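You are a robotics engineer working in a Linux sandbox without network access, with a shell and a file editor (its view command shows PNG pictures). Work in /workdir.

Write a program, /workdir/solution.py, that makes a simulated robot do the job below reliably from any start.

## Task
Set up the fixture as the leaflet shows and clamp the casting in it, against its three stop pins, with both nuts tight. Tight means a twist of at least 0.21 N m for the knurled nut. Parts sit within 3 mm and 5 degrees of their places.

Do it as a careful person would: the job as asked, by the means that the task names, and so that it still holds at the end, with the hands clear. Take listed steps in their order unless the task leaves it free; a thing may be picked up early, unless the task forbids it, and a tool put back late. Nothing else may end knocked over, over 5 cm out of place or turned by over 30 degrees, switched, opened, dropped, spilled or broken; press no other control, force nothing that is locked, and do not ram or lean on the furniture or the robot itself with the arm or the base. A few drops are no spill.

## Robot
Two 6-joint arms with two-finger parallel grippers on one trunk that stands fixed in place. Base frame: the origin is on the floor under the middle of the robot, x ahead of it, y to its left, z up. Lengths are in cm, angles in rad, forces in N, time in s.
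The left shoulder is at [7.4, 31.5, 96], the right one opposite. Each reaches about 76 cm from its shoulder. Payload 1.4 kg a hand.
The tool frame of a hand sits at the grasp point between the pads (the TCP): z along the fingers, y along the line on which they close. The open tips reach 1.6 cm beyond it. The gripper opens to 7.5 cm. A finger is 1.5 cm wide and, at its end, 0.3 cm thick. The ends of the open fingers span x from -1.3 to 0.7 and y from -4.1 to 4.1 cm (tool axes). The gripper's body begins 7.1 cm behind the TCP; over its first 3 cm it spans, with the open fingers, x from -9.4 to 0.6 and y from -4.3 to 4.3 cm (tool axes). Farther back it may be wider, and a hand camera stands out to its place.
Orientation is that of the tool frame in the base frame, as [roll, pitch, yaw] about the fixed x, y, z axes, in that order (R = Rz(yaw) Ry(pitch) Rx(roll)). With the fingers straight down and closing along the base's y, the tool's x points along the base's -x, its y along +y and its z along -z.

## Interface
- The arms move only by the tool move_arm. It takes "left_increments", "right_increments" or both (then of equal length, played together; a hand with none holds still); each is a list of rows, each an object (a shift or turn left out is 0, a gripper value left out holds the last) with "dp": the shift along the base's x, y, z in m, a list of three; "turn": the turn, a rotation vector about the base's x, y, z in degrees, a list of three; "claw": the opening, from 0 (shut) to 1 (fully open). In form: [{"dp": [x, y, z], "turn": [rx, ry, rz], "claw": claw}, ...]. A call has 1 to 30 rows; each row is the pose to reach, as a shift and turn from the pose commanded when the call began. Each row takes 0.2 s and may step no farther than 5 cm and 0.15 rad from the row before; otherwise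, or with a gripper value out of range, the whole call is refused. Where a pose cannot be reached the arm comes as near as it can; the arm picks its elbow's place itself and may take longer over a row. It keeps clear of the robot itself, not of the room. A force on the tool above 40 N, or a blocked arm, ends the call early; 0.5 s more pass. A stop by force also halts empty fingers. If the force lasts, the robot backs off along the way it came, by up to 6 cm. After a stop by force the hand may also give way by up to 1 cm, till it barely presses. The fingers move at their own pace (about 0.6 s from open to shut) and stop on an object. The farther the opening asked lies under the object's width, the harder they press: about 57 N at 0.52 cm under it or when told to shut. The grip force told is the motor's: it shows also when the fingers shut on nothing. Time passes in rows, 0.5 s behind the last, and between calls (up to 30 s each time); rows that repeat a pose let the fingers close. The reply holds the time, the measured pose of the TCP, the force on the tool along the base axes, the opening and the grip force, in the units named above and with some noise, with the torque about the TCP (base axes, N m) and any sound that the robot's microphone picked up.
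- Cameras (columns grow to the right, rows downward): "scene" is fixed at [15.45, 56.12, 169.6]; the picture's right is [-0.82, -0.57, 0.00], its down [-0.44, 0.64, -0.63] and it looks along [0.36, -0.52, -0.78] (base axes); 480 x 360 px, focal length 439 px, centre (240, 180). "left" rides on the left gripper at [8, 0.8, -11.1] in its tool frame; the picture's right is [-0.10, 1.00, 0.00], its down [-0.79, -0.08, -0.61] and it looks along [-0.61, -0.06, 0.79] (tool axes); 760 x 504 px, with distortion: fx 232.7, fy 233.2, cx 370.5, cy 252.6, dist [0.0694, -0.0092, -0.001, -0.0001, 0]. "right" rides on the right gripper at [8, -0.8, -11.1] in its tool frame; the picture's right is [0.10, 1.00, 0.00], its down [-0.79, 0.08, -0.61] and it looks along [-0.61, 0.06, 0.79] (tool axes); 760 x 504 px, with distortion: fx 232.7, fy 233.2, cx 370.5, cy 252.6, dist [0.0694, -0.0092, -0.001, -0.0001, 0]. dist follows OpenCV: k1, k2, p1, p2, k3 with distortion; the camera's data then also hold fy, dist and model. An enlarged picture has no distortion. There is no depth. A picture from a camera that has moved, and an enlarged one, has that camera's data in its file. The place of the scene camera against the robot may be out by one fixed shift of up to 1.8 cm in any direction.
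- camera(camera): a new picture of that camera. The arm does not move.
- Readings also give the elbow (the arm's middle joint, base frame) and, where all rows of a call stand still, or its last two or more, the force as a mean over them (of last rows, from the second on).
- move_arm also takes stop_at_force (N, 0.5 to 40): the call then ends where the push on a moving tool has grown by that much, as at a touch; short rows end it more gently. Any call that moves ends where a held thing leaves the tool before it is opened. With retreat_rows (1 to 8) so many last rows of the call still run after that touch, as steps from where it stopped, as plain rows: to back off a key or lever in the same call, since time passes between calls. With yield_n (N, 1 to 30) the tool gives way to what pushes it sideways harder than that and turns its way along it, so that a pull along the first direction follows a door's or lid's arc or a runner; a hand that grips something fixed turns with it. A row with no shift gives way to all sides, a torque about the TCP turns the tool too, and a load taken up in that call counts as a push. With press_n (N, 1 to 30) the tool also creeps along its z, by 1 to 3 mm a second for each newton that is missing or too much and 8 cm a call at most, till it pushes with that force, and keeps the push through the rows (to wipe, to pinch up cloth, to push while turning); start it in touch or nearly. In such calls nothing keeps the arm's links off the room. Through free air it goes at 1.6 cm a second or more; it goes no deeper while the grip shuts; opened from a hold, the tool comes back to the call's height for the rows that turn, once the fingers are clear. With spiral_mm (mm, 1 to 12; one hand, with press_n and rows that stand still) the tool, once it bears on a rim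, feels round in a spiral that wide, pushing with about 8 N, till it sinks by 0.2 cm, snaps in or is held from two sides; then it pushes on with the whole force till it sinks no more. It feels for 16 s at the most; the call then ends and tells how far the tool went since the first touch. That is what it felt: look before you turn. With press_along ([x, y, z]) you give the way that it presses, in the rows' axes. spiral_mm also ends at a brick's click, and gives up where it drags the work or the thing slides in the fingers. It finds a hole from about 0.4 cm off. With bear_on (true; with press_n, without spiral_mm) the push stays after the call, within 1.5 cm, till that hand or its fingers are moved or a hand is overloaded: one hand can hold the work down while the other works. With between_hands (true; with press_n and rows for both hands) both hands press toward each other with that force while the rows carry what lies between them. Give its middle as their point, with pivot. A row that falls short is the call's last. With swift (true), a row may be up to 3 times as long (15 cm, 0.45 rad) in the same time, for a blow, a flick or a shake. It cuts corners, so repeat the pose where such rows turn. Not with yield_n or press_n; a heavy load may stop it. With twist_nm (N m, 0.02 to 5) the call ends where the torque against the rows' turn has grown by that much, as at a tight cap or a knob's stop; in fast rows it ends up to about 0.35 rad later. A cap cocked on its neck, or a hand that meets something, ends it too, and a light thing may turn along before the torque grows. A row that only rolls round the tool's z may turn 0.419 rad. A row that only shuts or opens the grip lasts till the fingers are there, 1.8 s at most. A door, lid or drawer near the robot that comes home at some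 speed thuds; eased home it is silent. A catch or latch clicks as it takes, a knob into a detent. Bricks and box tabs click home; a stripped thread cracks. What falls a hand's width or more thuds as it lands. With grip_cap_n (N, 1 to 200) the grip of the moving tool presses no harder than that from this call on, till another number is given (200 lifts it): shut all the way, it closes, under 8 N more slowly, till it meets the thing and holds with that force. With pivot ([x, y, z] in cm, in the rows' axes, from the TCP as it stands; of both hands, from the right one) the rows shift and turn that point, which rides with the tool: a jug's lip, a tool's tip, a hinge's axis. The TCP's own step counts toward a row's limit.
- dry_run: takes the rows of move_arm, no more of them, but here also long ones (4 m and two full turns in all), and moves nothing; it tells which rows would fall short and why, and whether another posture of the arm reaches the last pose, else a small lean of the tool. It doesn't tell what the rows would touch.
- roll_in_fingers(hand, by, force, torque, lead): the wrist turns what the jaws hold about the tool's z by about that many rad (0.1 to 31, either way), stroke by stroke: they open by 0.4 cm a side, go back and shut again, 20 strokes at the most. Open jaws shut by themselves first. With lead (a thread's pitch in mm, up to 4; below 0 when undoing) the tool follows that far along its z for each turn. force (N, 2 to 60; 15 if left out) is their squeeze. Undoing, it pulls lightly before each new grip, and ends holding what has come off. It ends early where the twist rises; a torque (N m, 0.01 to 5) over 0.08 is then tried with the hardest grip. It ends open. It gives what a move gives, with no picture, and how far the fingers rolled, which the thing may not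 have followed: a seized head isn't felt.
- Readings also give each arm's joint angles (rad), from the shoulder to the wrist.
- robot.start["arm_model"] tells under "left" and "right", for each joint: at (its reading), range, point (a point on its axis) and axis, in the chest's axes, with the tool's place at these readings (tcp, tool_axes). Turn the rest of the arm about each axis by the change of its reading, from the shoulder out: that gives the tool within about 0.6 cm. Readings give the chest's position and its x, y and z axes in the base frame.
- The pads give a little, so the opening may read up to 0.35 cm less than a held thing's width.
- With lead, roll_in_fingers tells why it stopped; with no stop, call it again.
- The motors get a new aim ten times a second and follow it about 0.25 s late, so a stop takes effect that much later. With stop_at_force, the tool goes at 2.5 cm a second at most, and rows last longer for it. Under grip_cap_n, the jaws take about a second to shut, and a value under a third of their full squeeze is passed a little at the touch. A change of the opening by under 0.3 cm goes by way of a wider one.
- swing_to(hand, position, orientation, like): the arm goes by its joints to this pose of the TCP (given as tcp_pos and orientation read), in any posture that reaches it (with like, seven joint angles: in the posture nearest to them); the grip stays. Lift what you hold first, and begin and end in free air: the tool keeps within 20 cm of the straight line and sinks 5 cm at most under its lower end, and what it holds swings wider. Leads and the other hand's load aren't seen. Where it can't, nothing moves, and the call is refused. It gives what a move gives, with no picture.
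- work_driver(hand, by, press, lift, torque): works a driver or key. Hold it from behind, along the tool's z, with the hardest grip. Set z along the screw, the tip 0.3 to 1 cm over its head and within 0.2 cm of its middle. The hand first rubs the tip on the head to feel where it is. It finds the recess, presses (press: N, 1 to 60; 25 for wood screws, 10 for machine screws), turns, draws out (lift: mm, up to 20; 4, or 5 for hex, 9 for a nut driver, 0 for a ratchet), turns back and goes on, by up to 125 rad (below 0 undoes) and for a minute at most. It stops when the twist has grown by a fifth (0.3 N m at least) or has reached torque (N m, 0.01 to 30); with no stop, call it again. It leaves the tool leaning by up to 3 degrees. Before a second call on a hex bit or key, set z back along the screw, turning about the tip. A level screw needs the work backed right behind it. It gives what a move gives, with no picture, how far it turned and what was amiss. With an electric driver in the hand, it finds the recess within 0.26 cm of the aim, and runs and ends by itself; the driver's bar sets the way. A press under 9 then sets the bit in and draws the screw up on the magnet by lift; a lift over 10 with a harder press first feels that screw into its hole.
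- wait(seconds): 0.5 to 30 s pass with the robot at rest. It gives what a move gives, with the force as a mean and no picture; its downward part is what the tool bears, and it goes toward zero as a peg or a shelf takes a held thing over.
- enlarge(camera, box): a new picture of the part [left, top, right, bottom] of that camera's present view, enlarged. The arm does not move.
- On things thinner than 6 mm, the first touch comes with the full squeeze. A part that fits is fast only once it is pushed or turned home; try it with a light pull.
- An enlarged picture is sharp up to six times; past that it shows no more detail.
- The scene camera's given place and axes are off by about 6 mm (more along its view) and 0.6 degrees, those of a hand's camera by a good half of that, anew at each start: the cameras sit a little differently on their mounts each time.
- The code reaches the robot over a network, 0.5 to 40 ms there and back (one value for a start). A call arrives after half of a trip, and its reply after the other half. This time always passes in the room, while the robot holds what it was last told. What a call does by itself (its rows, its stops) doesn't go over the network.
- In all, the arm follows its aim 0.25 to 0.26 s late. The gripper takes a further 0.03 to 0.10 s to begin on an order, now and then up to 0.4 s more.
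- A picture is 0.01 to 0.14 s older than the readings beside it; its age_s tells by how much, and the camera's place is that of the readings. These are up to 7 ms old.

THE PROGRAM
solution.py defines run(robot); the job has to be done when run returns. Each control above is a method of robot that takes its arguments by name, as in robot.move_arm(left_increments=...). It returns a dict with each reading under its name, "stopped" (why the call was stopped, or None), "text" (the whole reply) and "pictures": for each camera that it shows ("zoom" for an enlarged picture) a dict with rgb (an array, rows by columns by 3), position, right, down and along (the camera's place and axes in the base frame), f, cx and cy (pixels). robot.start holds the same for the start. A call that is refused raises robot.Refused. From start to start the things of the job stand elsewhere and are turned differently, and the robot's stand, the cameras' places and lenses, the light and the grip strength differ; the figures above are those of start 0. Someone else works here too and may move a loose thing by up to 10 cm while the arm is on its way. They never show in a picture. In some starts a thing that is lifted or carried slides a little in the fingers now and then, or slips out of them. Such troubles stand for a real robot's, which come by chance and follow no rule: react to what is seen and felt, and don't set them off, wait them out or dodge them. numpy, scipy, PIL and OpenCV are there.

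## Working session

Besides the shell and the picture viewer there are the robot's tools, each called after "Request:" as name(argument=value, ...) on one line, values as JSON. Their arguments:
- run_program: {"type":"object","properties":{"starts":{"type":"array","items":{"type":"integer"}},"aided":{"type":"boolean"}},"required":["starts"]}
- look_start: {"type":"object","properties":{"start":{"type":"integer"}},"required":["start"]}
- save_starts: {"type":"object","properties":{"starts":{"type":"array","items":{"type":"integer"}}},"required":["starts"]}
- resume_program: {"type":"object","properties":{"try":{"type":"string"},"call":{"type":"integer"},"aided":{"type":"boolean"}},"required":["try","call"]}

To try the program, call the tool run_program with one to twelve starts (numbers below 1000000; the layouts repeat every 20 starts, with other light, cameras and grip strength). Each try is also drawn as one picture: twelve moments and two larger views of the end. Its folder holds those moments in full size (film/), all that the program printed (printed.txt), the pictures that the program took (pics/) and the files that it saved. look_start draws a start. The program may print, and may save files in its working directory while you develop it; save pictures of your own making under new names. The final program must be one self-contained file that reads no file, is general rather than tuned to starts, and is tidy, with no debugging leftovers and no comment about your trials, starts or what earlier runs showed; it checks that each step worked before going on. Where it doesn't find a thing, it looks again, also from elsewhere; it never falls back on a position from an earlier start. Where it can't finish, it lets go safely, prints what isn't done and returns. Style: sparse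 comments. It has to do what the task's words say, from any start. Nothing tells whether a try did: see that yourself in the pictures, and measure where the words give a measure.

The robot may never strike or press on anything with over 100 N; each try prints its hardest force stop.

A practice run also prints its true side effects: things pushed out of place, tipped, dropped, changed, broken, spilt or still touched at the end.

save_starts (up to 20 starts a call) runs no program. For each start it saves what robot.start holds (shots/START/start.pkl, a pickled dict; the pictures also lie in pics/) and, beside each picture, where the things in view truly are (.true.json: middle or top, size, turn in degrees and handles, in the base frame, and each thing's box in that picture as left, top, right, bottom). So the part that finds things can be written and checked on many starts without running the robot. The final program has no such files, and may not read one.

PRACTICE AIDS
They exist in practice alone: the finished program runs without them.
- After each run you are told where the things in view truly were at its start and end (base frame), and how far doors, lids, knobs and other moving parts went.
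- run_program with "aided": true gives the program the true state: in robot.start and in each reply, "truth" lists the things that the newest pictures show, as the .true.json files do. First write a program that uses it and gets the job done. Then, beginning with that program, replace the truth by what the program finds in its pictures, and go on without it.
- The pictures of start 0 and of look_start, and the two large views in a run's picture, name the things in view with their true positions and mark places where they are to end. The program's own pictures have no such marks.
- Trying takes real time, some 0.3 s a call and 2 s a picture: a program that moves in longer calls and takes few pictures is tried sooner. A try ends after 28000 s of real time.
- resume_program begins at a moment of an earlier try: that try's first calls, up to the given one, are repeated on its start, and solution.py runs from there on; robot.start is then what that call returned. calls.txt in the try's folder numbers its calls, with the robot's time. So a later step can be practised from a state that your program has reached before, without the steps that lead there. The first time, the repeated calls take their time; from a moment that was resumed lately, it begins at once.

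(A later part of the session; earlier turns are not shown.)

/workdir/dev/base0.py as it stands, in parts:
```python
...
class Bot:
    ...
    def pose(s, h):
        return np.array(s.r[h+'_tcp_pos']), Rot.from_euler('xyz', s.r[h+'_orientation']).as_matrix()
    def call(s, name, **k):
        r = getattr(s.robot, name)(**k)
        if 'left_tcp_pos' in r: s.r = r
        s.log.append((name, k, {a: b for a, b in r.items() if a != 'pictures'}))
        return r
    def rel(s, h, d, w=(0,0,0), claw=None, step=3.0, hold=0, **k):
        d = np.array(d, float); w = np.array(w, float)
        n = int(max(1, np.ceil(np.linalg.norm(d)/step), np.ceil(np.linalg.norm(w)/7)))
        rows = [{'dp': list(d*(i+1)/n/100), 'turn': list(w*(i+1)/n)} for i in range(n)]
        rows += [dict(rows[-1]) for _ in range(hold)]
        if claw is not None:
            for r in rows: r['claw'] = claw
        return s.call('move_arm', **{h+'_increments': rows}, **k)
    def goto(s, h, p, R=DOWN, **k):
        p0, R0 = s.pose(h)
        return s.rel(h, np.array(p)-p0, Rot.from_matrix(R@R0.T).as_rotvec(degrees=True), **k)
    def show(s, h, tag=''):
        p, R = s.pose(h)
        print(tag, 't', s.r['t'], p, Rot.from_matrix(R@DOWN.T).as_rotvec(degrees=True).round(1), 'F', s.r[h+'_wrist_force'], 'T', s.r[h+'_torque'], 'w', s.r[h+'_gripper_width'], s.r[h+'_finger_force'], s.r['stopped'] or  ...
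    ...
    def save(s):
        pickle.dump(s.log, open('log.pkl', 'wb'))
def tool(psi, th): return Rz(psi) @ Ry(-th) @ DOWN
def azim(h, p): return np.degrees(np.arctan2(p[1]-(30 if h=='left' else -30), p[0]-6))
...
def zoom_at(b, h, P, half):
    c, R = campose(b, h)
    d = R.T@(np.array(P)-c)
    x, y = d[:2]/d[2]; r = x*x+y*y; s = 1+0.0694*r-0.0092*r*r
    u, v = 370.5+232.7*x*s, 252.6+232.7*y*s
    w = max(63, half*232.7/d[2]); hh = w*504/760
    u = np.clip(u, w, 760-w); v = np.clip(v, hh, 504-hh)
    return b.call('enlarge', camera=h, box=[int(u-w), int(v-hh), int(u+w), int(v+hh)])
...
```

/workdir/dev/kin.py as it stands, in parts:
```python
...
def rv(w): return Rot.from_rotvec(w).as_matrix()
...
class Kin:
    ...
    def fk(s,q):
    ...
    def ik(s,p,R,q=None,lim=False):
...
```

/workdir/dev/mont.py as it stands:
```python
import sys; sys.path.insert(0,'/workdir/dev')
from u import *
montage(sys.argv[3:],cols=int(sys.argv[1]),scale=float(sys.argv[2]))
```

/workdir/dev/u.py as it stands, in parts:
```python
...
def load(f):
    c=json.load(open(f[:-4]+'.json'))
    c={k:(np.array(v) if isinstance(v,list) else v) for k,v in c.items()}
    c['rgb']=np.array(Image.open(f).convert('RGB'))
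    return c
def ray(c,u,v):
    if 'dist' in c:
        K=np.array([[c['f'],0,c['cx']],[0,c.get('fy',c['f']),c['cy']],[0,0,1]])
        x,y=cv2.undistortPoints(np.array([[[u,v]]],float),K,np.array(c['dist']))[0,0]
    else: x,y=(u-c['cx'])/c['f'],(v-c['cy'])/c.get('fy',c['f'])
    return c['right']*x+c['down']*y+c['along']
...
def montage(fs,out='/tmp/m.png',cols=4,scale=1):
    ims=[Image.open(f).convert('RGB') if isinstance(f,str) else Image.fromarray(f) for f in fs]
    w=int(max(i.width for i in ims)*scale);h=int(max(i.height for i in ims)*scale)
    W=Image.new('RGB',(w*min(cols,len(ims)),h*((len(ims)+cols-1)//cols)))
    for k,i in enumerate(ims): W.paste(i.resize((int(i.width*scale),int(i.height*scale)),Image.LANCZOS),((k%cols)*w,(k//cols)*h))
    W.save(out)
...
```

Request:
run_program(starts=[0], aided=true)

```text
start 0: the program ran to its end; ended at 31 s after 52 calls; force stops 0; side effects: none; picture: runs/005_start0/film.png
truly, at the start (base frame, cm): rest pad middle [53.3, 31.7, 76.0], turned -90.0 degrees; rest pad middle [53.3, 22.7, 76.0], turned -90.0 degrees; rest pad middle [58.7, 27.2, 76.0], turned -90.0 degrees; stop pin middle [58.7, 31.7, 77.3], turned -90.0 degrees; stop pin middle [58.8, 18.3, 77.3], turned -90.0 degrees; stop pin middle [53.3, 18.3, 77.3], turned -90.0 degrees; heel post middle [53.3, 27.2, 77.1], turned -90.0 degrees; heel post middle [58.7, 22.8, 77.1], turned -90.0 degrees; master casting middle [46.4, -25.6, 76.3], turned -85.0 degrees; strap clamp middle [56.1, -38.3, 76.2], turned -96.0 degrees; thick washer middle [53.4, 39.5, 76.1], turned -90.0 degrees; strap clamp middle [55.5, -43.6, 76.2], turned -93.0 degrees; thick washer middle [58.6, 39.5, 76.1], turned -90.0 degrees; knurled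 nut middle [44.8, 31.2, 74.9], turned -106.0 degrees; knurled nut middle [40.6, 16.6, 74.9], turned -86.0 degrees
truly, at the end (base frame, cm): rest pad middle [53.3, 31.7, 76.0], turned -90.0 degrees; rest pad middle [53.3, 22.7, 76.0], turned -90.0 degrees; rest pad middle [58.7, 27.2, 76.0], turned -90.0 degrees; stop pin middle [58.7, 31.7, 77.3], turned -90.0 degrees; stop pin middle [58.8, 18.3, 77.3], turned -90.0 degrees; stop pin middle [53.3, 18.3, 77.3], turned -90.0 degrees; heel post middle [53.3, 27.2, 77.1], turned -90.0 degrees; heel post middle [58.7, 22.8, 77.1], turned -90.0 degrees; master casting middle [46.4, -25.6, 76.3], turned -85.0 degrees; thick washer middle [53.4, 39.5, 76.1], turned -90.0 degrees; thick washer middle [58.6, 39.5, 76.1], turned -90.0 degrees; knurled nut middle [44.8, 31.2, 74.9], turned -106.0 degrees; leaflet middle [81.2, -5.2, 87.3], turned -84.0 degrees
[50, 10, 90] t 7.1 [50.05 10.12 90.37] [ -3.6 -15.4 -24.2] F [-8.8, 3.6, -1.8] T [-0.07, -0.06, -0.03] w 7.5 0.2 
[47, 5, 86] t 8.4 [47.06  5.01 86.22] [ -1.2  -5.1 -31.3] F [-2.7, 3.2, -0.6] T [-0.03, -0.03, -0.05] w 7.5 0.1 
[55, 5, 86] t 10.1 [54.68  4.73 84.76] [ -6.5 -27.5 -26.7] F [6.7, -4.9, 0.1] T [0.07, 0.03, 0.03] w 7.5 0.1 
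[58, 7, 85] t 11.2 [58.16  6.91 85.02] [ -7.9 -37.5 -22.7] F [6.9, -3.3, 0.0] T [0.04, 0.04, 0.02] w 7.5 0.1 
[52, -2, 86] t 12.7 [52.32 -1.54 87.18] [ -9.7 -30.9 -33.5] F [-6.5, 4.7, -1.1] T [-0.06, -0.07, 0.0] w 7.5 0.0 
[50, 8, 85] t 14.2 [49.61  7.65 83.91] [ -7.9 -32.8 -26.5] F [4.2, -2.4, -0.8] T [0.02, 0.07, 0.05] w 7.5 0.1 
[50, 25, 86] t 16.1 [49.68 24.99 85.97] [ -1.  -20.2  -6.3] F [-4.4, 0.4, -1.9] T [0.01, -0.05, -0.03] w 7.5 0.1 
[52, 27, 83] t 17.6 [52.22 26.95 83.17] [ -1.1 -34.6  -3.7] F [6.2, -0.9, -0.9] T [0.05, 0.06, 0.02] w 7.5 0.2 
[42, 31, 80] t 19.1 [42.56 31.05 80.15] [  0.4 -21.1   1.8] F [4.7, -0.7, -1.7] T [0.02, 0.0, 0.06] w 7.5 0.0 
[46, -25, 86] t 22.5 [ 46.14 -25.39  86.3 ] [ 1.  -9.8  6.9] F [-6.1, -1.6, -0.6] T [0.02, 0.03, 0.03] w 7.47 0.1 
[52, -40, 84] t 24.3 [ 51.89 -39.12  83.97] [ -1.9 -20.1 -11.1] F [-1.4, 0.0, 0.4] T [0.03, 0.08, -0.02] w 7.47 0.0 
[48, -8, 86] t 27.9 [48.09 -7.78 86.78] [  4.  -16.   27.7] F [-7.1, -3.4, -1.5] T [0.0, -0.04, 0.06] w 7.47 0.1 
[50, -2, 86] t 29.1 [49.97 -2.1  85.25] [  7.9 -27.6  31.6] F [4.1, 1.9, -0.5] T [-0.01, 0.09, 0.0] w 7.47 0.1 
[56, 2, 86] t 30.5 [55.89  1.83 86.56] [ 11.3 -39.5  31.2] F [-1.6, -0.4, 0.1] T [0.01, 0.05, -0.08] w 7.47 0.1 
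72.6476662158966
```

```bash
cd /workdir; ls runs/005_start0/pics/*.png | xargs -n1 basename | tr '\n' ' '; cd runs/005_start0/pics; python3 /workdir/dev/mont.py 3 0.8 00[1-9]*.png 01[0-2]*.png
```

```text
000_left.png 000_right.png 000_scene.png 004_left.png 005_zoom.png 006_zoom.png 008_left.png 009_zoom.png 010_zoom.png 012_left.png 013_zoom.png 014_zoom.png 016_left.png 017_zoom.png 018_zoom.png 021_left.png 022_zoom.png 023_zoom.png 025_left.png 026_zoom.png 027_zoom.png 029_left.png 030_zoom.png 031_zoom.png 033_left.png 034_zoom.png 035_zoom.png 038_zoom.png 041_right.png 042_zoom.png 045_right.png 046_zoom.png 049_right.png 050_zoom.png 052_right.png 053_zoom.png 056_right.png 057_zoom.png 
```

View /tmp/m.png

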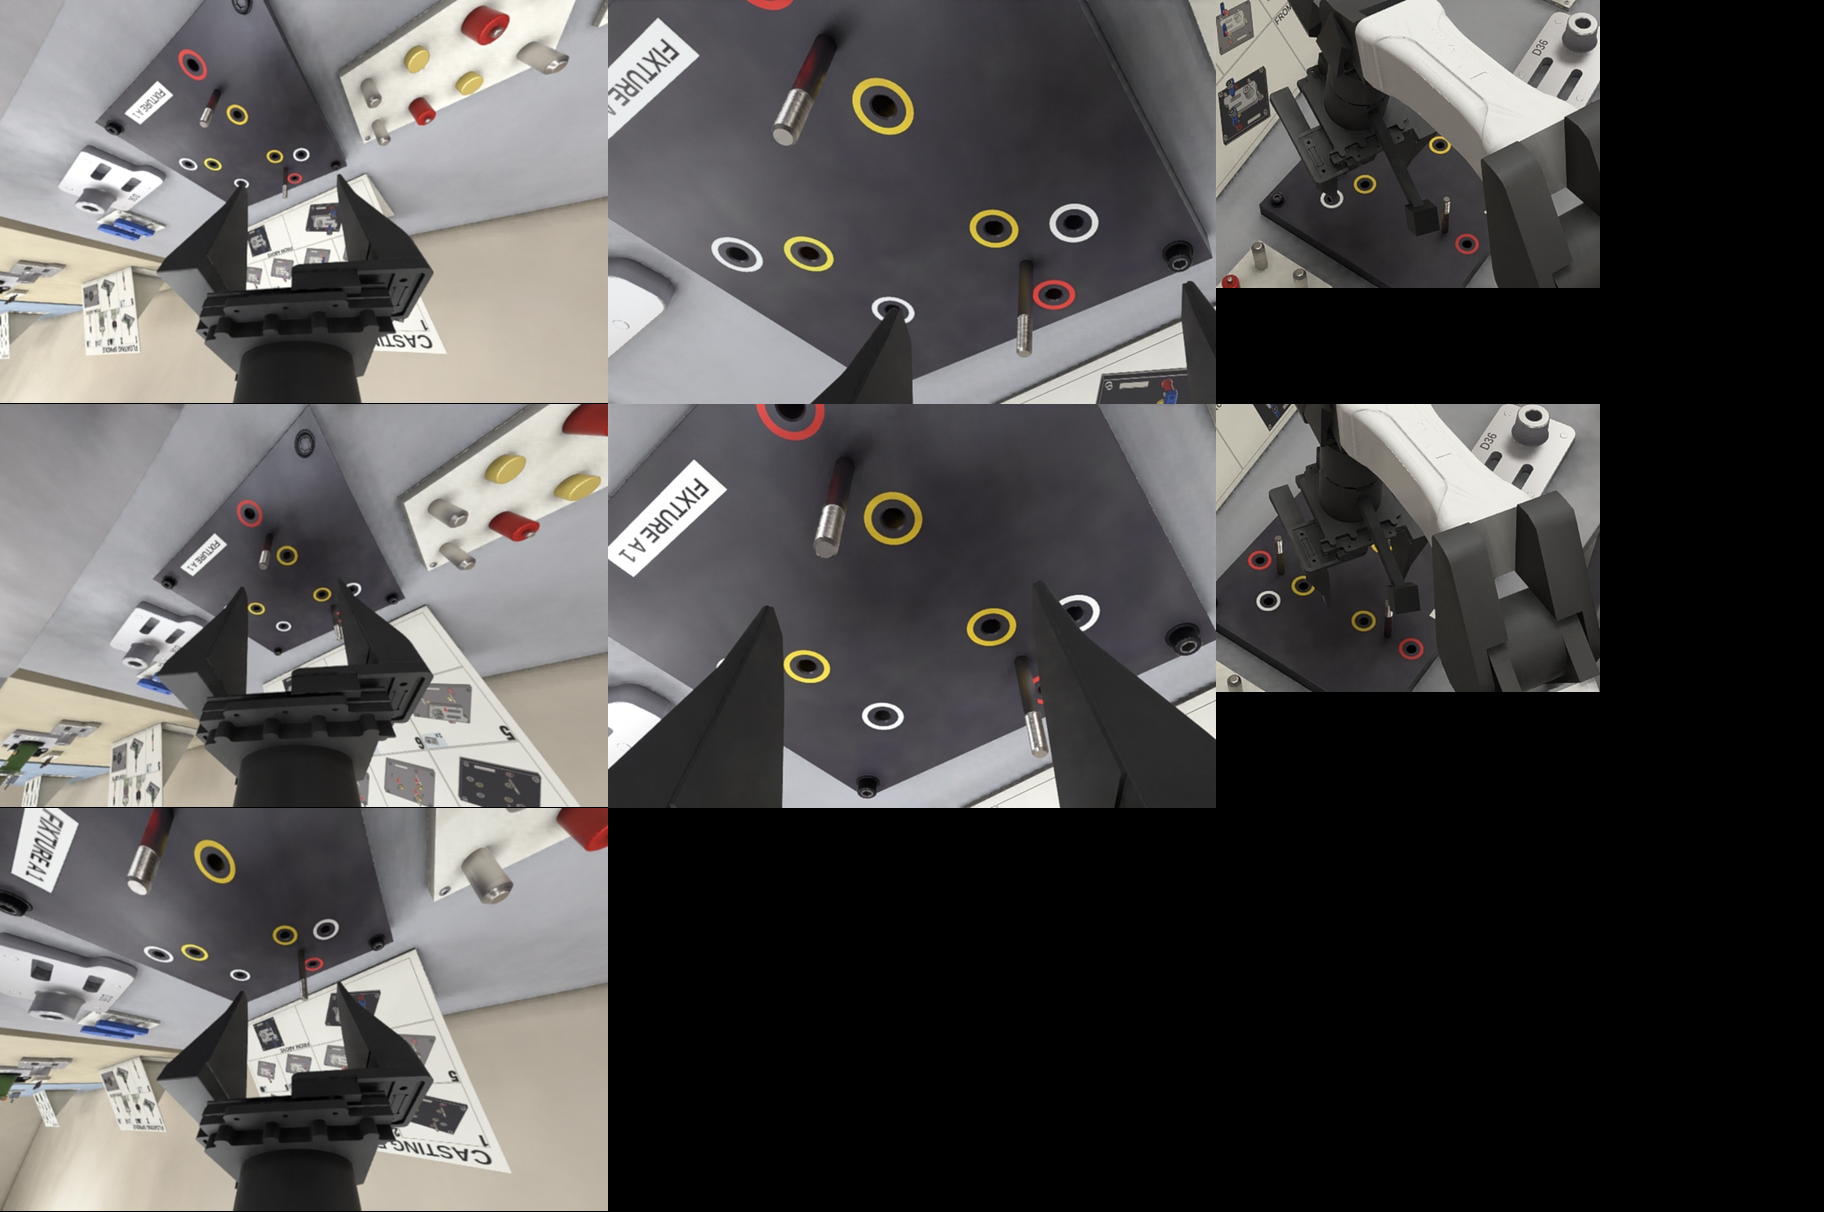

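```bash
cd /workdir/runs/005_start0/pics; python3 /workdir/dev/mont.py 3 0.85 030_zoom.png 034_zoom.png 035_zoom.png 038_zoom.png 042_zoom.png 046_zoom.png 018_zoom.png 027_zoom.png 057_zoom.png
```

```text
(no output)
```

View /tmp/m.png

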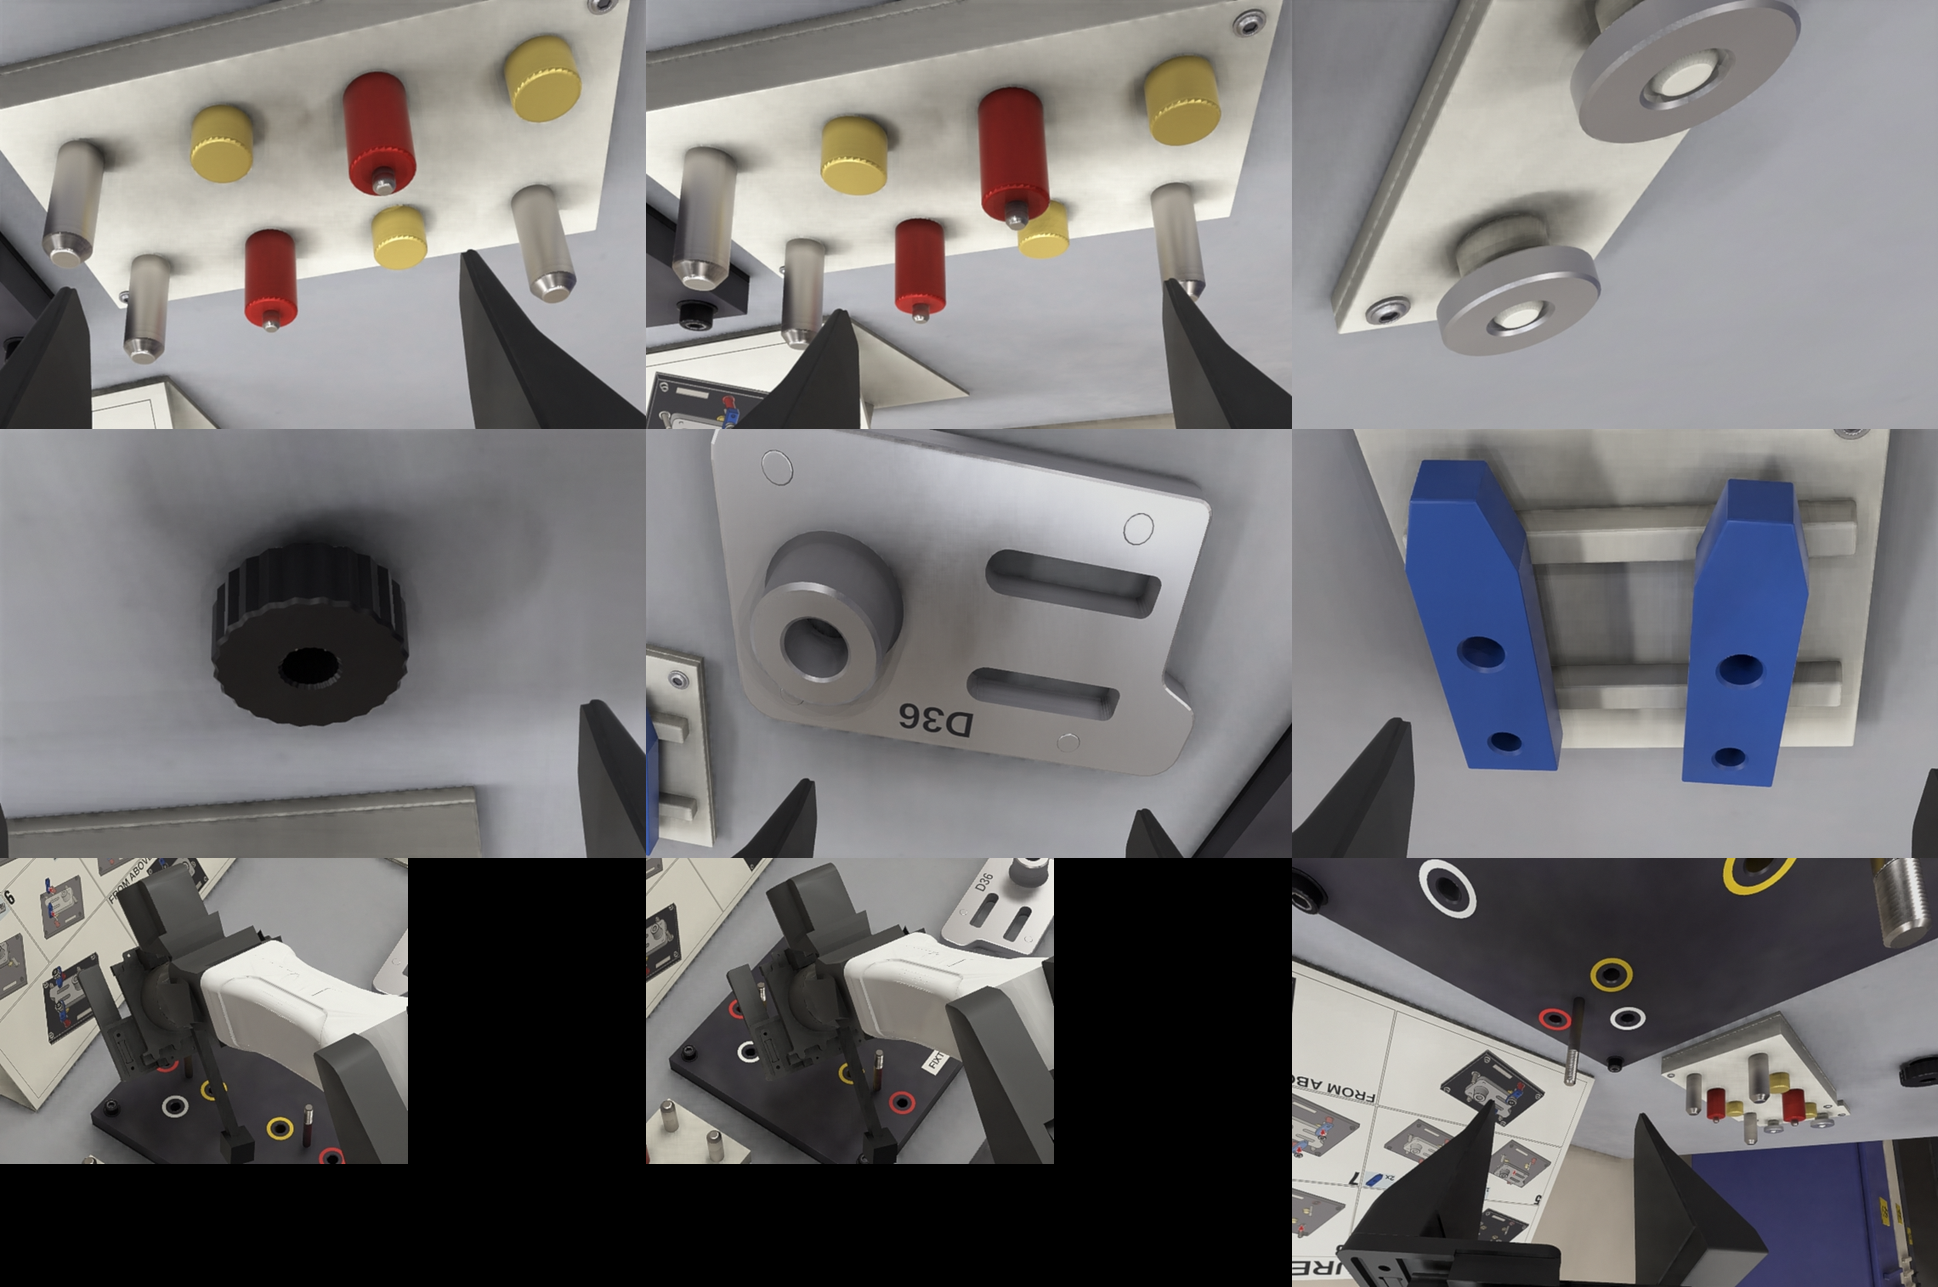

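```bash
cd /workdir; cat > dev/ba.py <<'EOF'
import sys; sys.path.insert(0,'/workdir/dev')
from u import *
from scipy.spatial.transform import Rotation as Rot
from scipy.optimize import least_squares
from scipy.ndimage import map_coordinates
np.set_printoptions(precision=2,suppress=True,linewidth=200)
RINGS=np.array([(61.8,4.6),(42.2,4.6),(55.9,4.6),(48.1,4.6),(52,-4.8),(57.8,8.3),(57.8,-4.4),(50,-8.1)]);COL='rryyywww'
def norm(c,uv):
    uv=np.asarray(uv,float)
    if 'dist' in c:
        K=np.array([[c['f'],0,c['cx']],[0,c['fy'],c['cy']],[0,0,1]])
        xy=cv2.undistortPointsIter(uv.reshape(-1,1,2),K,np.array(c['dist']),None,None,(3,20,1e-9))[:,0]
    else: xy=(uv-[c['cx'],c['cy']])/[c['f'],c.get('fy',c['f'])]
    return np.c_[xy,np.ones(len(xy))]
def rings(c):
    g=c['rgb'].max(2).astype(np.float32);out=[]
    m=(cv2.GaussianBlur(g,(0,0),.6)>135).astype(np.uint8)
    cs,h=cv2.findContours(m,cv2.RETR_CCOMP,cv2.CHAIN_APPROX_NONE)
    for k,o in enumerate(cs):
        if h[0][k][3]>=0 or h[0][k][2]<0 or len(o)<25: continue
        o=o[:,0].astype(np.float32);e=cv2.fitEllipse(o);a=np.radians(e[2]);R=np.array([[np.cos(a),-np.sin(a)],[np.sin(a),np.cos(a)]]);ax=np.array(e[1])/2
        q=(o-e[0])@R/ax
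        if np.abs(np.linalg.norm(q,axis=1)-1).max()*ax.min()>1.2 or cv2.contourArea(cs[h[0][k][2]])<.25*cv2.contourArea(o): continue
        t=np.linspace(0,6.283,48,endpoint=False);d=(np.c_[np.cos(t),np.sin(t)]*(ax+.5))@R.T
        s=np.linspace(.5,1.3,161);P=e[0]+d[:,None]*s[None,:,None]
        pr=map_coordinates(g,[P[...,1],P[...,0]],order=3,mode='nearest');gr=np.gradient(pr,axis=1)
        def cen(w): w=np.clip(w-.4*w.max(1,keepdims=True),0,None); return (w*s).sum(1)/w.sum(1)
        O=e[0]+d*cen(-gr)[:,None];I=e[0]+d*cen(gr)[:,None];M=((O+I)/2).round().astype(int)
        r,gg,b=np.median(c['rgb'][M[:,1].clip(0,g.shape[0]-1),M[:,0].clip(0,g.shape[1]-1)],0)
        out.append(('r' if gg<.6*r else 'y' if b<.7*r else 'w',norm(c,O),norm(c,I)))
    return out
def camR(c): return Rot.from_matrix(np.array([c['right'],c['down'],c['along']]).T).as_matrix()
def back(p,R,n,z=76): d=n@R.T; return (p+d*((z-p[2])/d[:,2:]))[:,:2]
def match(c):
    rs=rings(c)
    if len(rs)<3: return None
    R=camR(c);D=np.array([R@r[1].mean(0) for r in rs]);D/=np.linalg.norm(D,axis=1)[:,None]
    M=np.c_[RINGS,np.full(8,76)]-c['position'];M/=np.linalg.norm(M,axis=1)[:,None]
    pen=np.array([[0 if r[0]==k else 9 for k in COL] for r in rs]);best=None
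    for i in range(len(rs)):
        for j in range(8):
            if pen[i,j] or D[i]@M[j]<.97: continue
            E=np.linalg.norm((D+M[j]-D[i])[:,None]-M[None],axis=2)+pen
            s=np.minimum(E.min(1),.12).sum()
            if best is None or s<best[0]: best=(s,[(k,E[k].argmin()) for k in range(len(rs)) if E[k].min()<.12])
    return [(j,rs[i][1],rs[i][2]) for i,j in best[1]] if best and len(best[1])>=3 else None
if __name__=='__main__':
    C=[]
    for f in sorted(glob.glob('runs/005_start0/pics/*.png')+glob.glob('runs/003_start0/pics/*.png')):
        c=load(f)
        if c['position'][2]>130: continue
        m=match(c)
        if m and len(m)>=4: C.append((f,c,m))
    def res(x,pr=False):
        G=x[:16].reshape(8,2);out=[10*(G.mean(0)-RINGS.mean(0)),[10*(G[0,1]-G[1,1]),10*(G[0,0]-G[1,0]-19.6)]]
        for k,(f,c,m) in enumerate(C):
            y=x[18+6*k:24+6*k];p=c['position']+y[:3];R=Rot.from_rotvec(y[3:]).as_matrix()@camR(c);rr=[]
            for j,O,I in m:
                w=c['f']/np.linalg.norm(np.r_[G[j],76]-p)*.7
                rr+=[w*(np.linalg.norm(back(p,R,O)-G[j],axis=1)-x[16]),w*(np.linalg.norm(back(p,R,I)-G[j],axis=1)-x[17])]
            out+=rr
            if pr: print(f[5:8],f[-14:],len(m),c['position'],y[:3],np.degrees(y[3:]),'rms %.2f'%np.concatenate(rr).std())
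        return np.concatenate(out)
    x=np.r_[RINGS.ravel(),1.25,.9,np.zeros(6*len(C))]
    x=least_squares(res,x,loss='soft_l1',max_nfev=40).x
    res(x,True);print((x[:16].reshape(8,2)-[52,0]).round(3).tolist(),x[16:18])
EOF
time python3 dev/ba.py
```

```text
003 /000_right.png 5 [ 19.02  -3.59 110.28] [-0.    1.05 -0.49] [-1.56 -1.67  2.14] rms 0.28
003 /002_right.png 4 [ 27.63  -1.55 107.44] [-0.05  1.42 -0.4 ] [-1.73 -1.45  2.06] rms 0.24
003 s/003_zoom.png 5 [ 27.64  -1.55 107.44] [-0.05  1.24 -0.45] [-1.59 -1.39  2.2 ] rms 0.10
003 /005_right.png 4 [ 28.59  -1.71 106.95] [-0.1   1.18 -0.47] [-1.69 -1.4   2.21] rms 0.22
003 s/006_zoom.png 5 [ 28.59  -1.71 106.94] [-0.06  1.18 -0.47] [-1.72 -1.31  2.21] rms 0.09
003 /008_right.png 5 [ 31.24  -1.81 104.7 ] [-0.12  1.25 -0.45] [-1.72 -1.5   2.21] rms 0.19
003 s/009_zoom.png 5 [ 31.25  -1.8  104.71] [-0.05  1.21 -0.43] [-1.67 -1.31  2.2 ] rms 0.08
003 /014_right.png 7 [ 41.45 -25.75 103.82] [ 0.11  1.21 -0.11] [-1.43 -0.53  1.93] rms 0.10
003 /016_right.png 7 [ 43.24 -30.71 101.63] [ 0.1   1.35 -0.05] [-1.25 -0.32  2.06] rms 0.12
003 s/019_left.png 7 [ 44.2   29.24 100.35] [-0.35  2.4   0.31] [-1.45 -1.45 -1.16] rms 0.16
005 /000_right.png 5 [ 19.02  -3.59 110.28] [-0.    1.05 -0.49] [-1.56 -1.67  2.14] rms 0.28
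005 s/004_left.png 7 [40.64 15.27 98.89] [-0.05  2.25  0.16] [-0.77 -0.7  -1.53] rms 0.19
005 s/005_zoom.png 6 [40.64 15.27 98.9 ] [-0.04  2.22  0.13] [-0.74 -0.63 -1.52] rms 0.13
005 s/008_left.png 5 [39.81 10.32 96.57] [ 0.09  2.15 -0.04] [-1.02 -0.46 -1.21] rms 0.19
005 s/009_zoom.png 4 [39.8  10.31 96.56] [ 0.12  2.15 -0.03] [-0.98 -0.33 -1.22] rms 0.13
005 s/012_left.png 6 [44.12 11.03 90.78] [-0.16  2.14  0.06] [-0.13 -0.77 -1.96] rms 0.13
005 s/013_zoom.png 6 [44.12 11.04 90.77] [-0.14  2.16  0.02] [-0.07 -0.62 -1.96] rms 0.13
005 s/016_left.png 6 [46.47 12.88 88.78] [-0.24  2.31  0.08] [ 0.28 -0.86 -2.01] rms 0.16
005 s/017_zoom.png 6 [46.47 12.89 88.78] [-0.23  2.3   0.08] [ 0.28 -0.81 -2.04] rms 0.09
005 s/021_left.png 5 [42.33  6.18 92.38] [ 0.07  2.36 -0.04] [-0.01 -0.83 -1.7 ] rms 0.09
005 s/022_zoom.png 5 [42.32  6.16 92.39] [ 0.09  2.36 -0.05] [ 0.06 -0.74 -1.71] rms 0.09
005 s/025_left.png 6 [38.65 14.17 88.74] [-0.22  2.23  0.1 ] [-0.   -0.87 -1.96] rms 0.27
005 s/026_zoom.png 6 [38.65 14.18 88.74] [-0.2   2.2   0.09] [ 0.02 -0.81 -2.03] rms 0.34
005 s/029_left.png 5 [38.52 27.   93.62] [-0.51  2.2   0.28] [-0.74 -1.13 -1.79] rms 0.25
005 /041_right.png 5 [ 36.46 -27.52  95.84] [ 0.09  1.11 -0.04] [-1.45 -0.51  1.68] rms 0.15
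005 /049_right.png 6 [ 38.81 -13.6   95.1 ] [ 0.22  1.13 -0.11] [-1.69 -1.05  1.66] rms 0.13
005 s/050_zoom.png 7 [ 38.8  -13.58  95.1 ] [ 0.25  1.11 -0.1 ] [-1.79 -0.97  1.59] rms 0.20
005 /052_right.png 7 [39.91 -9.41 91.17] [ 0.25  1.05 -0.16] [-2.01 -1.15  1.23] rms 0.12
005 s/053_zoom.png 6 [39.91 -9.41 91.17] [ 0.27  1.06 -0.16] [-2.09 -1.07  1.21] rms 0.16
005 /056_right.png 4 [45.06 -6.13 89.74] [ 0.23  1.09 -0.15] [-2.24 -1.14  0.8 ] rms 0.17
005 s/057_zoom.png 4 [45.06 -6.11 89.75] [ 0.24  1.09 -0.16] [-2.31 -1.1   0.76] rms 0.10
[[9.807, 4.621], [-9.793, 4.621], [3.907, 4.621], [-3.893, 4.621], [0.002, -4.877], [5.791, 8.323], [5.778, -4.377], [-1.999, -8.154]] [1.27 0.92]
real	3m30.667s
user	3m42.595s
sys	0m1.387s
```

```bash
cd /workdir; cat dev/base0.py > solution.py; cat >> solution.py <<'EOF'
import time
def run(robot):
    b = Bot(robot)
    t0=time.time()
    b.goto('right', [35,-25,92]); 
    p=[54,6,86]
    b.goto('left', p, tool(azim('left',p),33)); b.show('left', p)
    for ax in range(6):
        for sg,n in ((1,8),(-1,16),(1,16),(-1,8)):
            for i in range(n):
                d=np.zeros(6); d[ax]=sg*(0.2 if ax<3 else 0.6)
                b.rel('left', d[:3], d[3:])
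            if n==16: b.call('camera', camera='left')
    print(time.time()-t0, b.r['t'])
    b.goto('left', [42,2,93], tool(-30,10)); b.show('left')
    b.goto('right', [37,-8,95], tool(60,50)); b.show('right')
    b.call('camera', camera='right')
    zoom_at(b,'right',(42,2,97),10)
    zoom_at(b,'right',(42,2,93),5)
    b.rel('left',[0,0,0],claw=0)
    zoom_at(b,'right',(42,2,93),5)
    zoom_at(b,'left',b.pose('left')[0],5)
    b.call('camera', camera='left')
    b.rel('left',[0,0,0],claw=.24)
    zoom_at(b,'left',b.pose('left')[0],5)
    b.rel('left',[0,0,0],claw=1)
    zoom_at(b,'left',b.pose('left')[0],5)
    b.save()
EOF
```

```text
(no output)
```

Request:
run_program(starts=[0], aided=true)

```text
start 0: the program ran to its end; ended at 229 s after 315 calls; force stops 0; side effects: none; picture: runs/006_start0/film.png
truly, at the start (base frame, cm): rest pad middle [53.3, 31.7, 76.0], turned -90.0 degrees; rest pad middle [53.3, 22.7, 76.0], turned -90.0 degrees; rest pad middle [58.7, 27.2, 76.0], turned -90.0 degrees; stop pin middle [58.7, 31.7, 77.3], turned -90.0 degrees; stop pin middle [58.8, 18.3, 77.3], turned -90.0 degrees; stop pin middle [53.3, 18.3, 77.3], turned -90.0 degrees; heel post middle [53.3, 27.2, 77.1], turned -90.0 degrees; heel post middle [58.7, 22.8, 77.1], turned -90.0 degrees; master casting middle [46.4, -25.6, 76.3], turned -85.0 degrees; strap clamp middle [56.1, -38.3, 76.2], turned -96.0 degrees; thick washer middle [53.4, 39.5, 76.1], turned -90.0 degrees; strap clamp middle [55.5, -43.6, 76.2], turned -93.0 degrees; thick washer middle [58.6, 39.5, 76.1], turned -90.0 degrees; knurled nut middle [44.8, 31.2, 74.9], turned -106.0 degrees; knurled nut middle [40.6, 16.6, 74.9], turned -86.0 degrees
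truly, at the end (base frame, cm): rest pad middle [53.3, 31.7, 76.0], turned -90.0 degrees; rest pad middle [53.3, 22.7, 76.0], turned -90.0 degrees; rest pad middle [58.7, 27.2, 76.0], turned -90.0 degrees; stop pin middle [58.7, 31.7, 77.3], turned -90.0 degrees; stop pin middle [58.8, 18.3, 77.3], turned -90.0 degrees; stop pin middle [53.3, 18.3, 77.3], turned -90.0 degrees; heel post middle [53.3, 27.2, 77.1], turned -90.0 degrees; heel post middle [58.7, 22.8, 77.1], turned -90.0 degrees; master casting middle [46.4, -25.6, 76.3], turned -85.0 degrees; strap clamp middle [56.1, -38.3, 76.2], turned -96.0 degrees; thick washer middle [53.4, 39.5, 76.1], turned -90.0 degrees; strap clamp middle [55.5, -43.6, 76.2], turned -93.0 degrees; thick washer middle [58.6, 39.5, 76.1], turned -90.0 degrees; knurled nut middle [44.8, 31.2, 74.9], turned -106.0 degrees; knurled nut middle [40.6, 16.6, 74.9], turned -86.0 degrees; leaflet middle [81.2, -5.2, 87.3], turned -84.0 degrees
[54, 6, 86] t 6.9 [53.76  6.22 86.22] [ -7.7 -32.  -25.9] F [-7.9, 3.7, 0.0] T [-0.01, 0.02, -0.04] w 7.5 0.2 
200.09968328475952 219.8
 t 221.4 [42.27  2.19 94.01] [ -3.6 -11.1 -30.4] F [-5.4, 4.6, -2.9] T [-0.08, -0.04, -0.02] w 7.5 0.2 
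 t 224.1 [37.4  -8.11 94.8 ] [ 25.5 -44.6  55.4] F [3.5, 1.2, 1.6] T [-0.07, 0.07, -0.07] w 7.47 0.1
```

```bash
cd /workdir; python3 -c "import matplotlib; print(matplotlib.__version__)"; cd runs/006_start0/pics; python3 /workdir/dev/mont.py 3 0.8 $(ls *.png | tail -8)
```

```text
Traceback (most recent call last):
  File "<string>", line 1, in <module>
    import matplotlib; print(matplotlib.__version__)
    ^^^^^^^^^^^^^^^^^
ModuleNotFoundError: No module named 'matplotlib'
```

View /tmp/m.png

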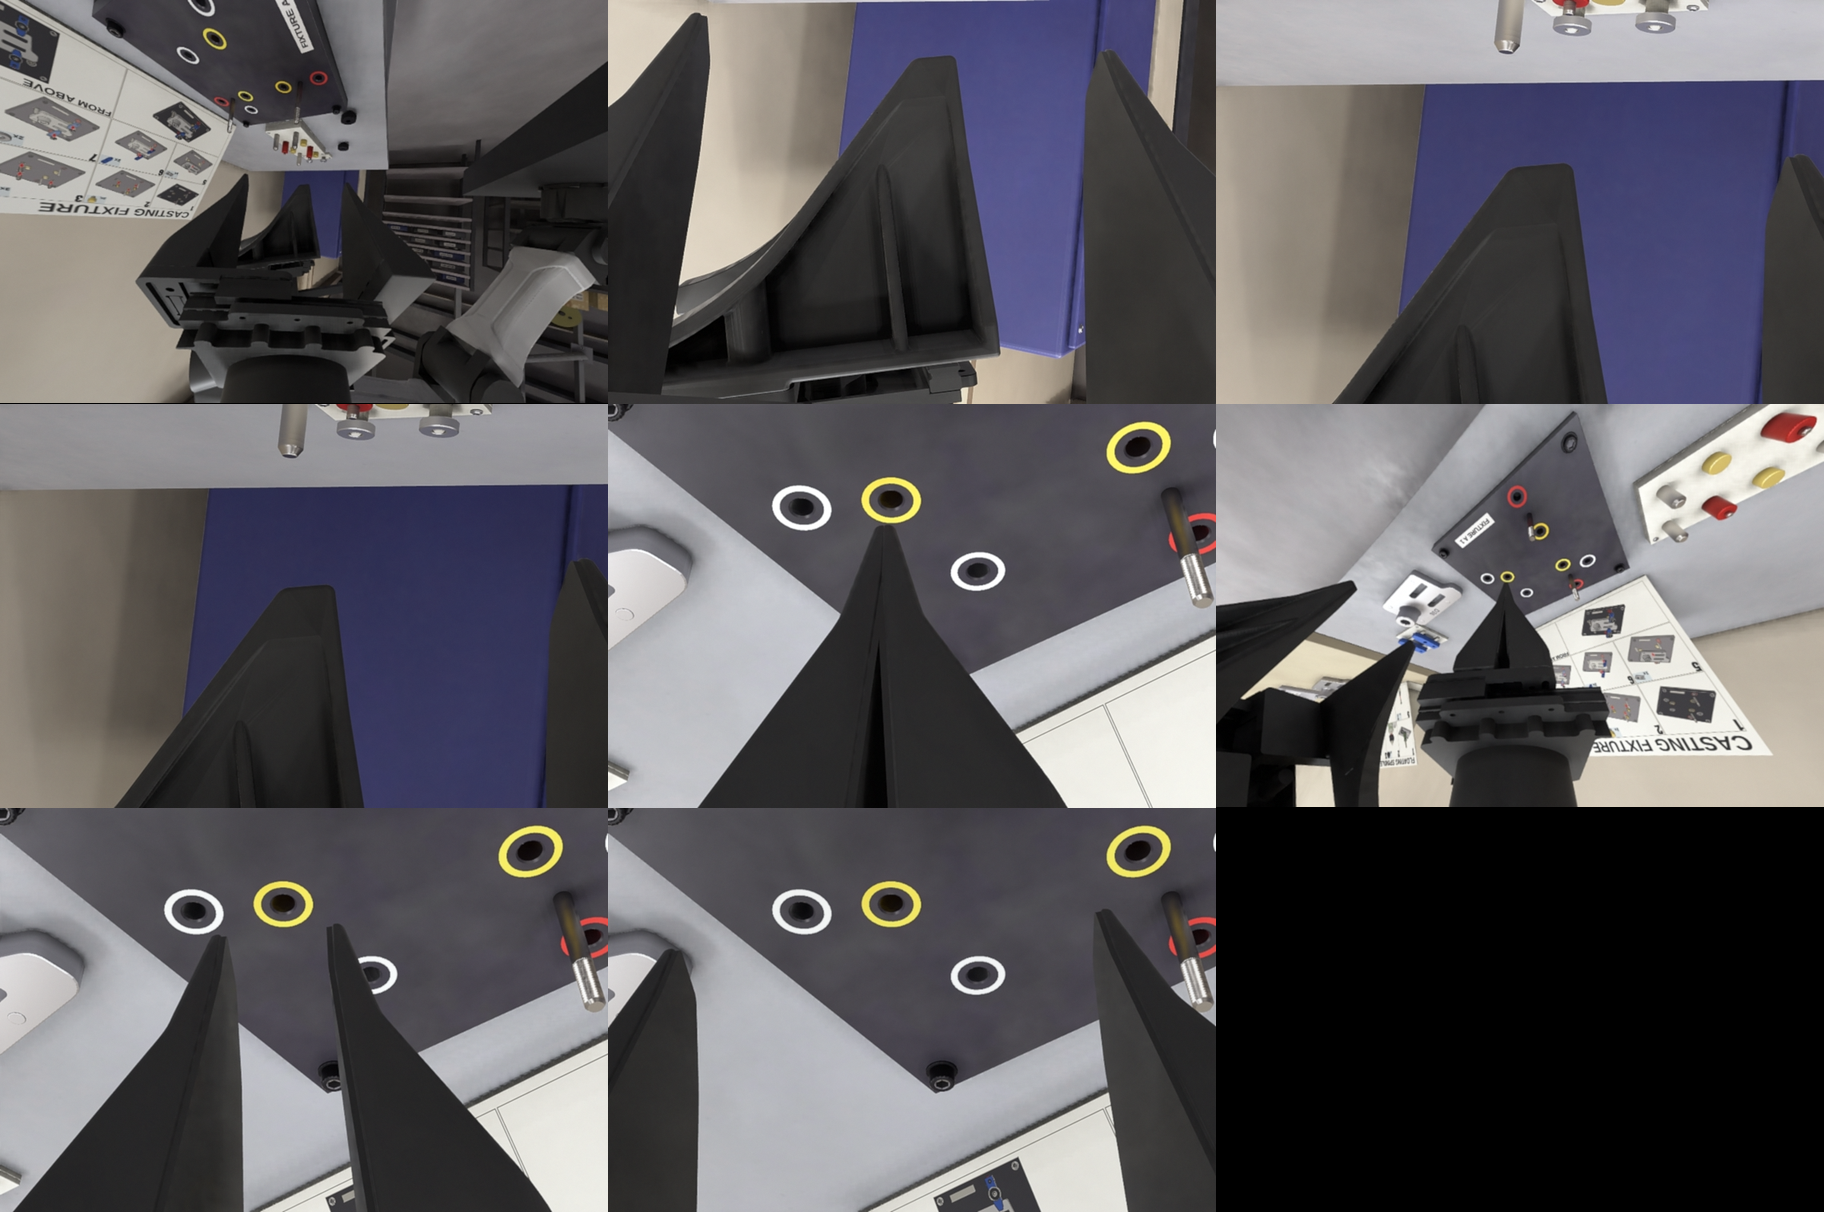

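```bash
cd /workdir; cat >> dev/u.py <<'EOF'
def plot(series,size=(600,300),title=''):
    im=np.full((size[1],size[0],3),255,np.uint8)
    X=np.concatenate([np.asarray(s[0],float) for s in series]);Y=np.concatenate([np.asarray(s[1],float) for s in series])
    x0,x1,y0,y1=X.min(),X.max()+1e-9,Y.min(),Y.max()+1e-9
    cols=[(200,0,0),(0,140,0),(0,0,220),(200,120,0),(150,0,150),(0,150,150),(0,0,0)]
    if y0<0<y1: v=int(size[1]-20-(0-y0)/(y1-y0)*(size[1]-40)); cv2.line(im,(0,v),(size[0],v),(200,200,200))
    for k,(x,y) in enumerate(series):
        P=np.c_[20+(np.asarray(x)-x0)/(x1-x0)*(size[0]-40),size[1]-20-(np.asarray(y)-y0)/(y1-y0)*(size[1]-40)].astype(np.int32)
        cv2.polylines(im,[P],False,cols[k%7],1,cv2.LINE_AA)
    cv2.putText(im,f'{title} x {x0:.3g}..{x1:.3g} y {y0:.3g}..{y1:.3g}',(5,13),0,.45,(0,0,0),1,cv2.LINE_AA)
    return im
EOF
cat > /tmp/a.py <<'EOF'
import sys; sys.path.insert(0,'dev')
from u import *
from kin import *
import ba
s=pickle.load(open('shots/0/start.pkl','rb'))
K=Kin(s['arm_model']['left'])
L=pickle.load(open('runs/006_start0/log.pkl','rb'))
p=np.array(s['left_tcp_pos']);R=Rot.from_euler('xyz',s['left_orientation']).as_matrix()
QC=[];Q=[];TAU=[]
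for n,k,r in L:
    if 'left_increments' in k:
        w=k['left_increments'][-1];p=p+100*np.array(w['dp']);R=rv(np.radians(w['turn']))@R
        q=np.array(r['left_joint angles'])[K.J]
        q=K.ik(np.array(r['left_tcp_pos']),Rot.from_euler('xyz',r['left_orientation']).as_matrix(),q)[0]
        Q.append(q);QC.append(K.ik(p,R,q)[0]);J=K.fk(q)[2];J[:3]/=100
        TAU.append(J.T@np.r_[r['left_wrist_force'],r['left_torque']])
Q,QC,TAU=[np.array(a)[:289] for a in (Q,QC,TAU)]
ims=[]
for j in range(6):
    t=np.arange(len(Q))
    ims.append(plot([(t,np.degrees(QC[:,j]-QC[0,j])),(t,np.degrees(Q[:,j]-QC[0,j])),(t,np.degrees(QC[:,j]-Q[:,j]))],(900,260),f'j{j}'))
    ims.append(plot([(np.degrees(QC[:,j]-Q[:,j]),TAU[:,j])],(900,260),'tau vs err'))
    print(j,np.polyfit(QC[:,j]-Q[:,j],TAU[:,j],1))
montage(ims,cols=2)
# finger outline
fs=sorted(glob.glob('runs/006_start0/pics/*.png'))[-8:]
r=[r for n,k,r in L if n=='move_arm'][-4]
pl=np.array(r['left_tcp_pos']);Rl=Rot.from_euler('xyz',r['left_orientation']).as_matrix()
c=load(fs[1])
for u,v in ((917,59),(952,56),(957,62),(998,340),(990,355),(800,215),(770,260),(680,325),(860,132)):
    d=ray(c,(u-608)/.8,v/.8);o=Rl.T@(c['position']-pl);d=Rl.T@d
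    print((o+d*(-3.9-o[1])/d[1]).round(2),end=' ')
EOF
python3 /tmp/a.py
```

```text
0 [-44.64  -0.04]
1 [20.11  0.18]
2 [-113.24   -0.39]
3 [82.52 -0.19]
4 [5.19 0.01]
5 [-6.76 -0.  ]
[-0.07 -3.9   1.34] [ 0.93 -3.9   1.31] [ 1.04 -3.9   1.12] [ 1.19 -3.9  -6.74] [ 0.91 -3.9  -7.11] [-3.83 -3.9  -2.58] [-4.8  -3.9  -3.69] [-7.41 -3.9  -5.11] [-1.91 -3.9  -0.5 ] 
```

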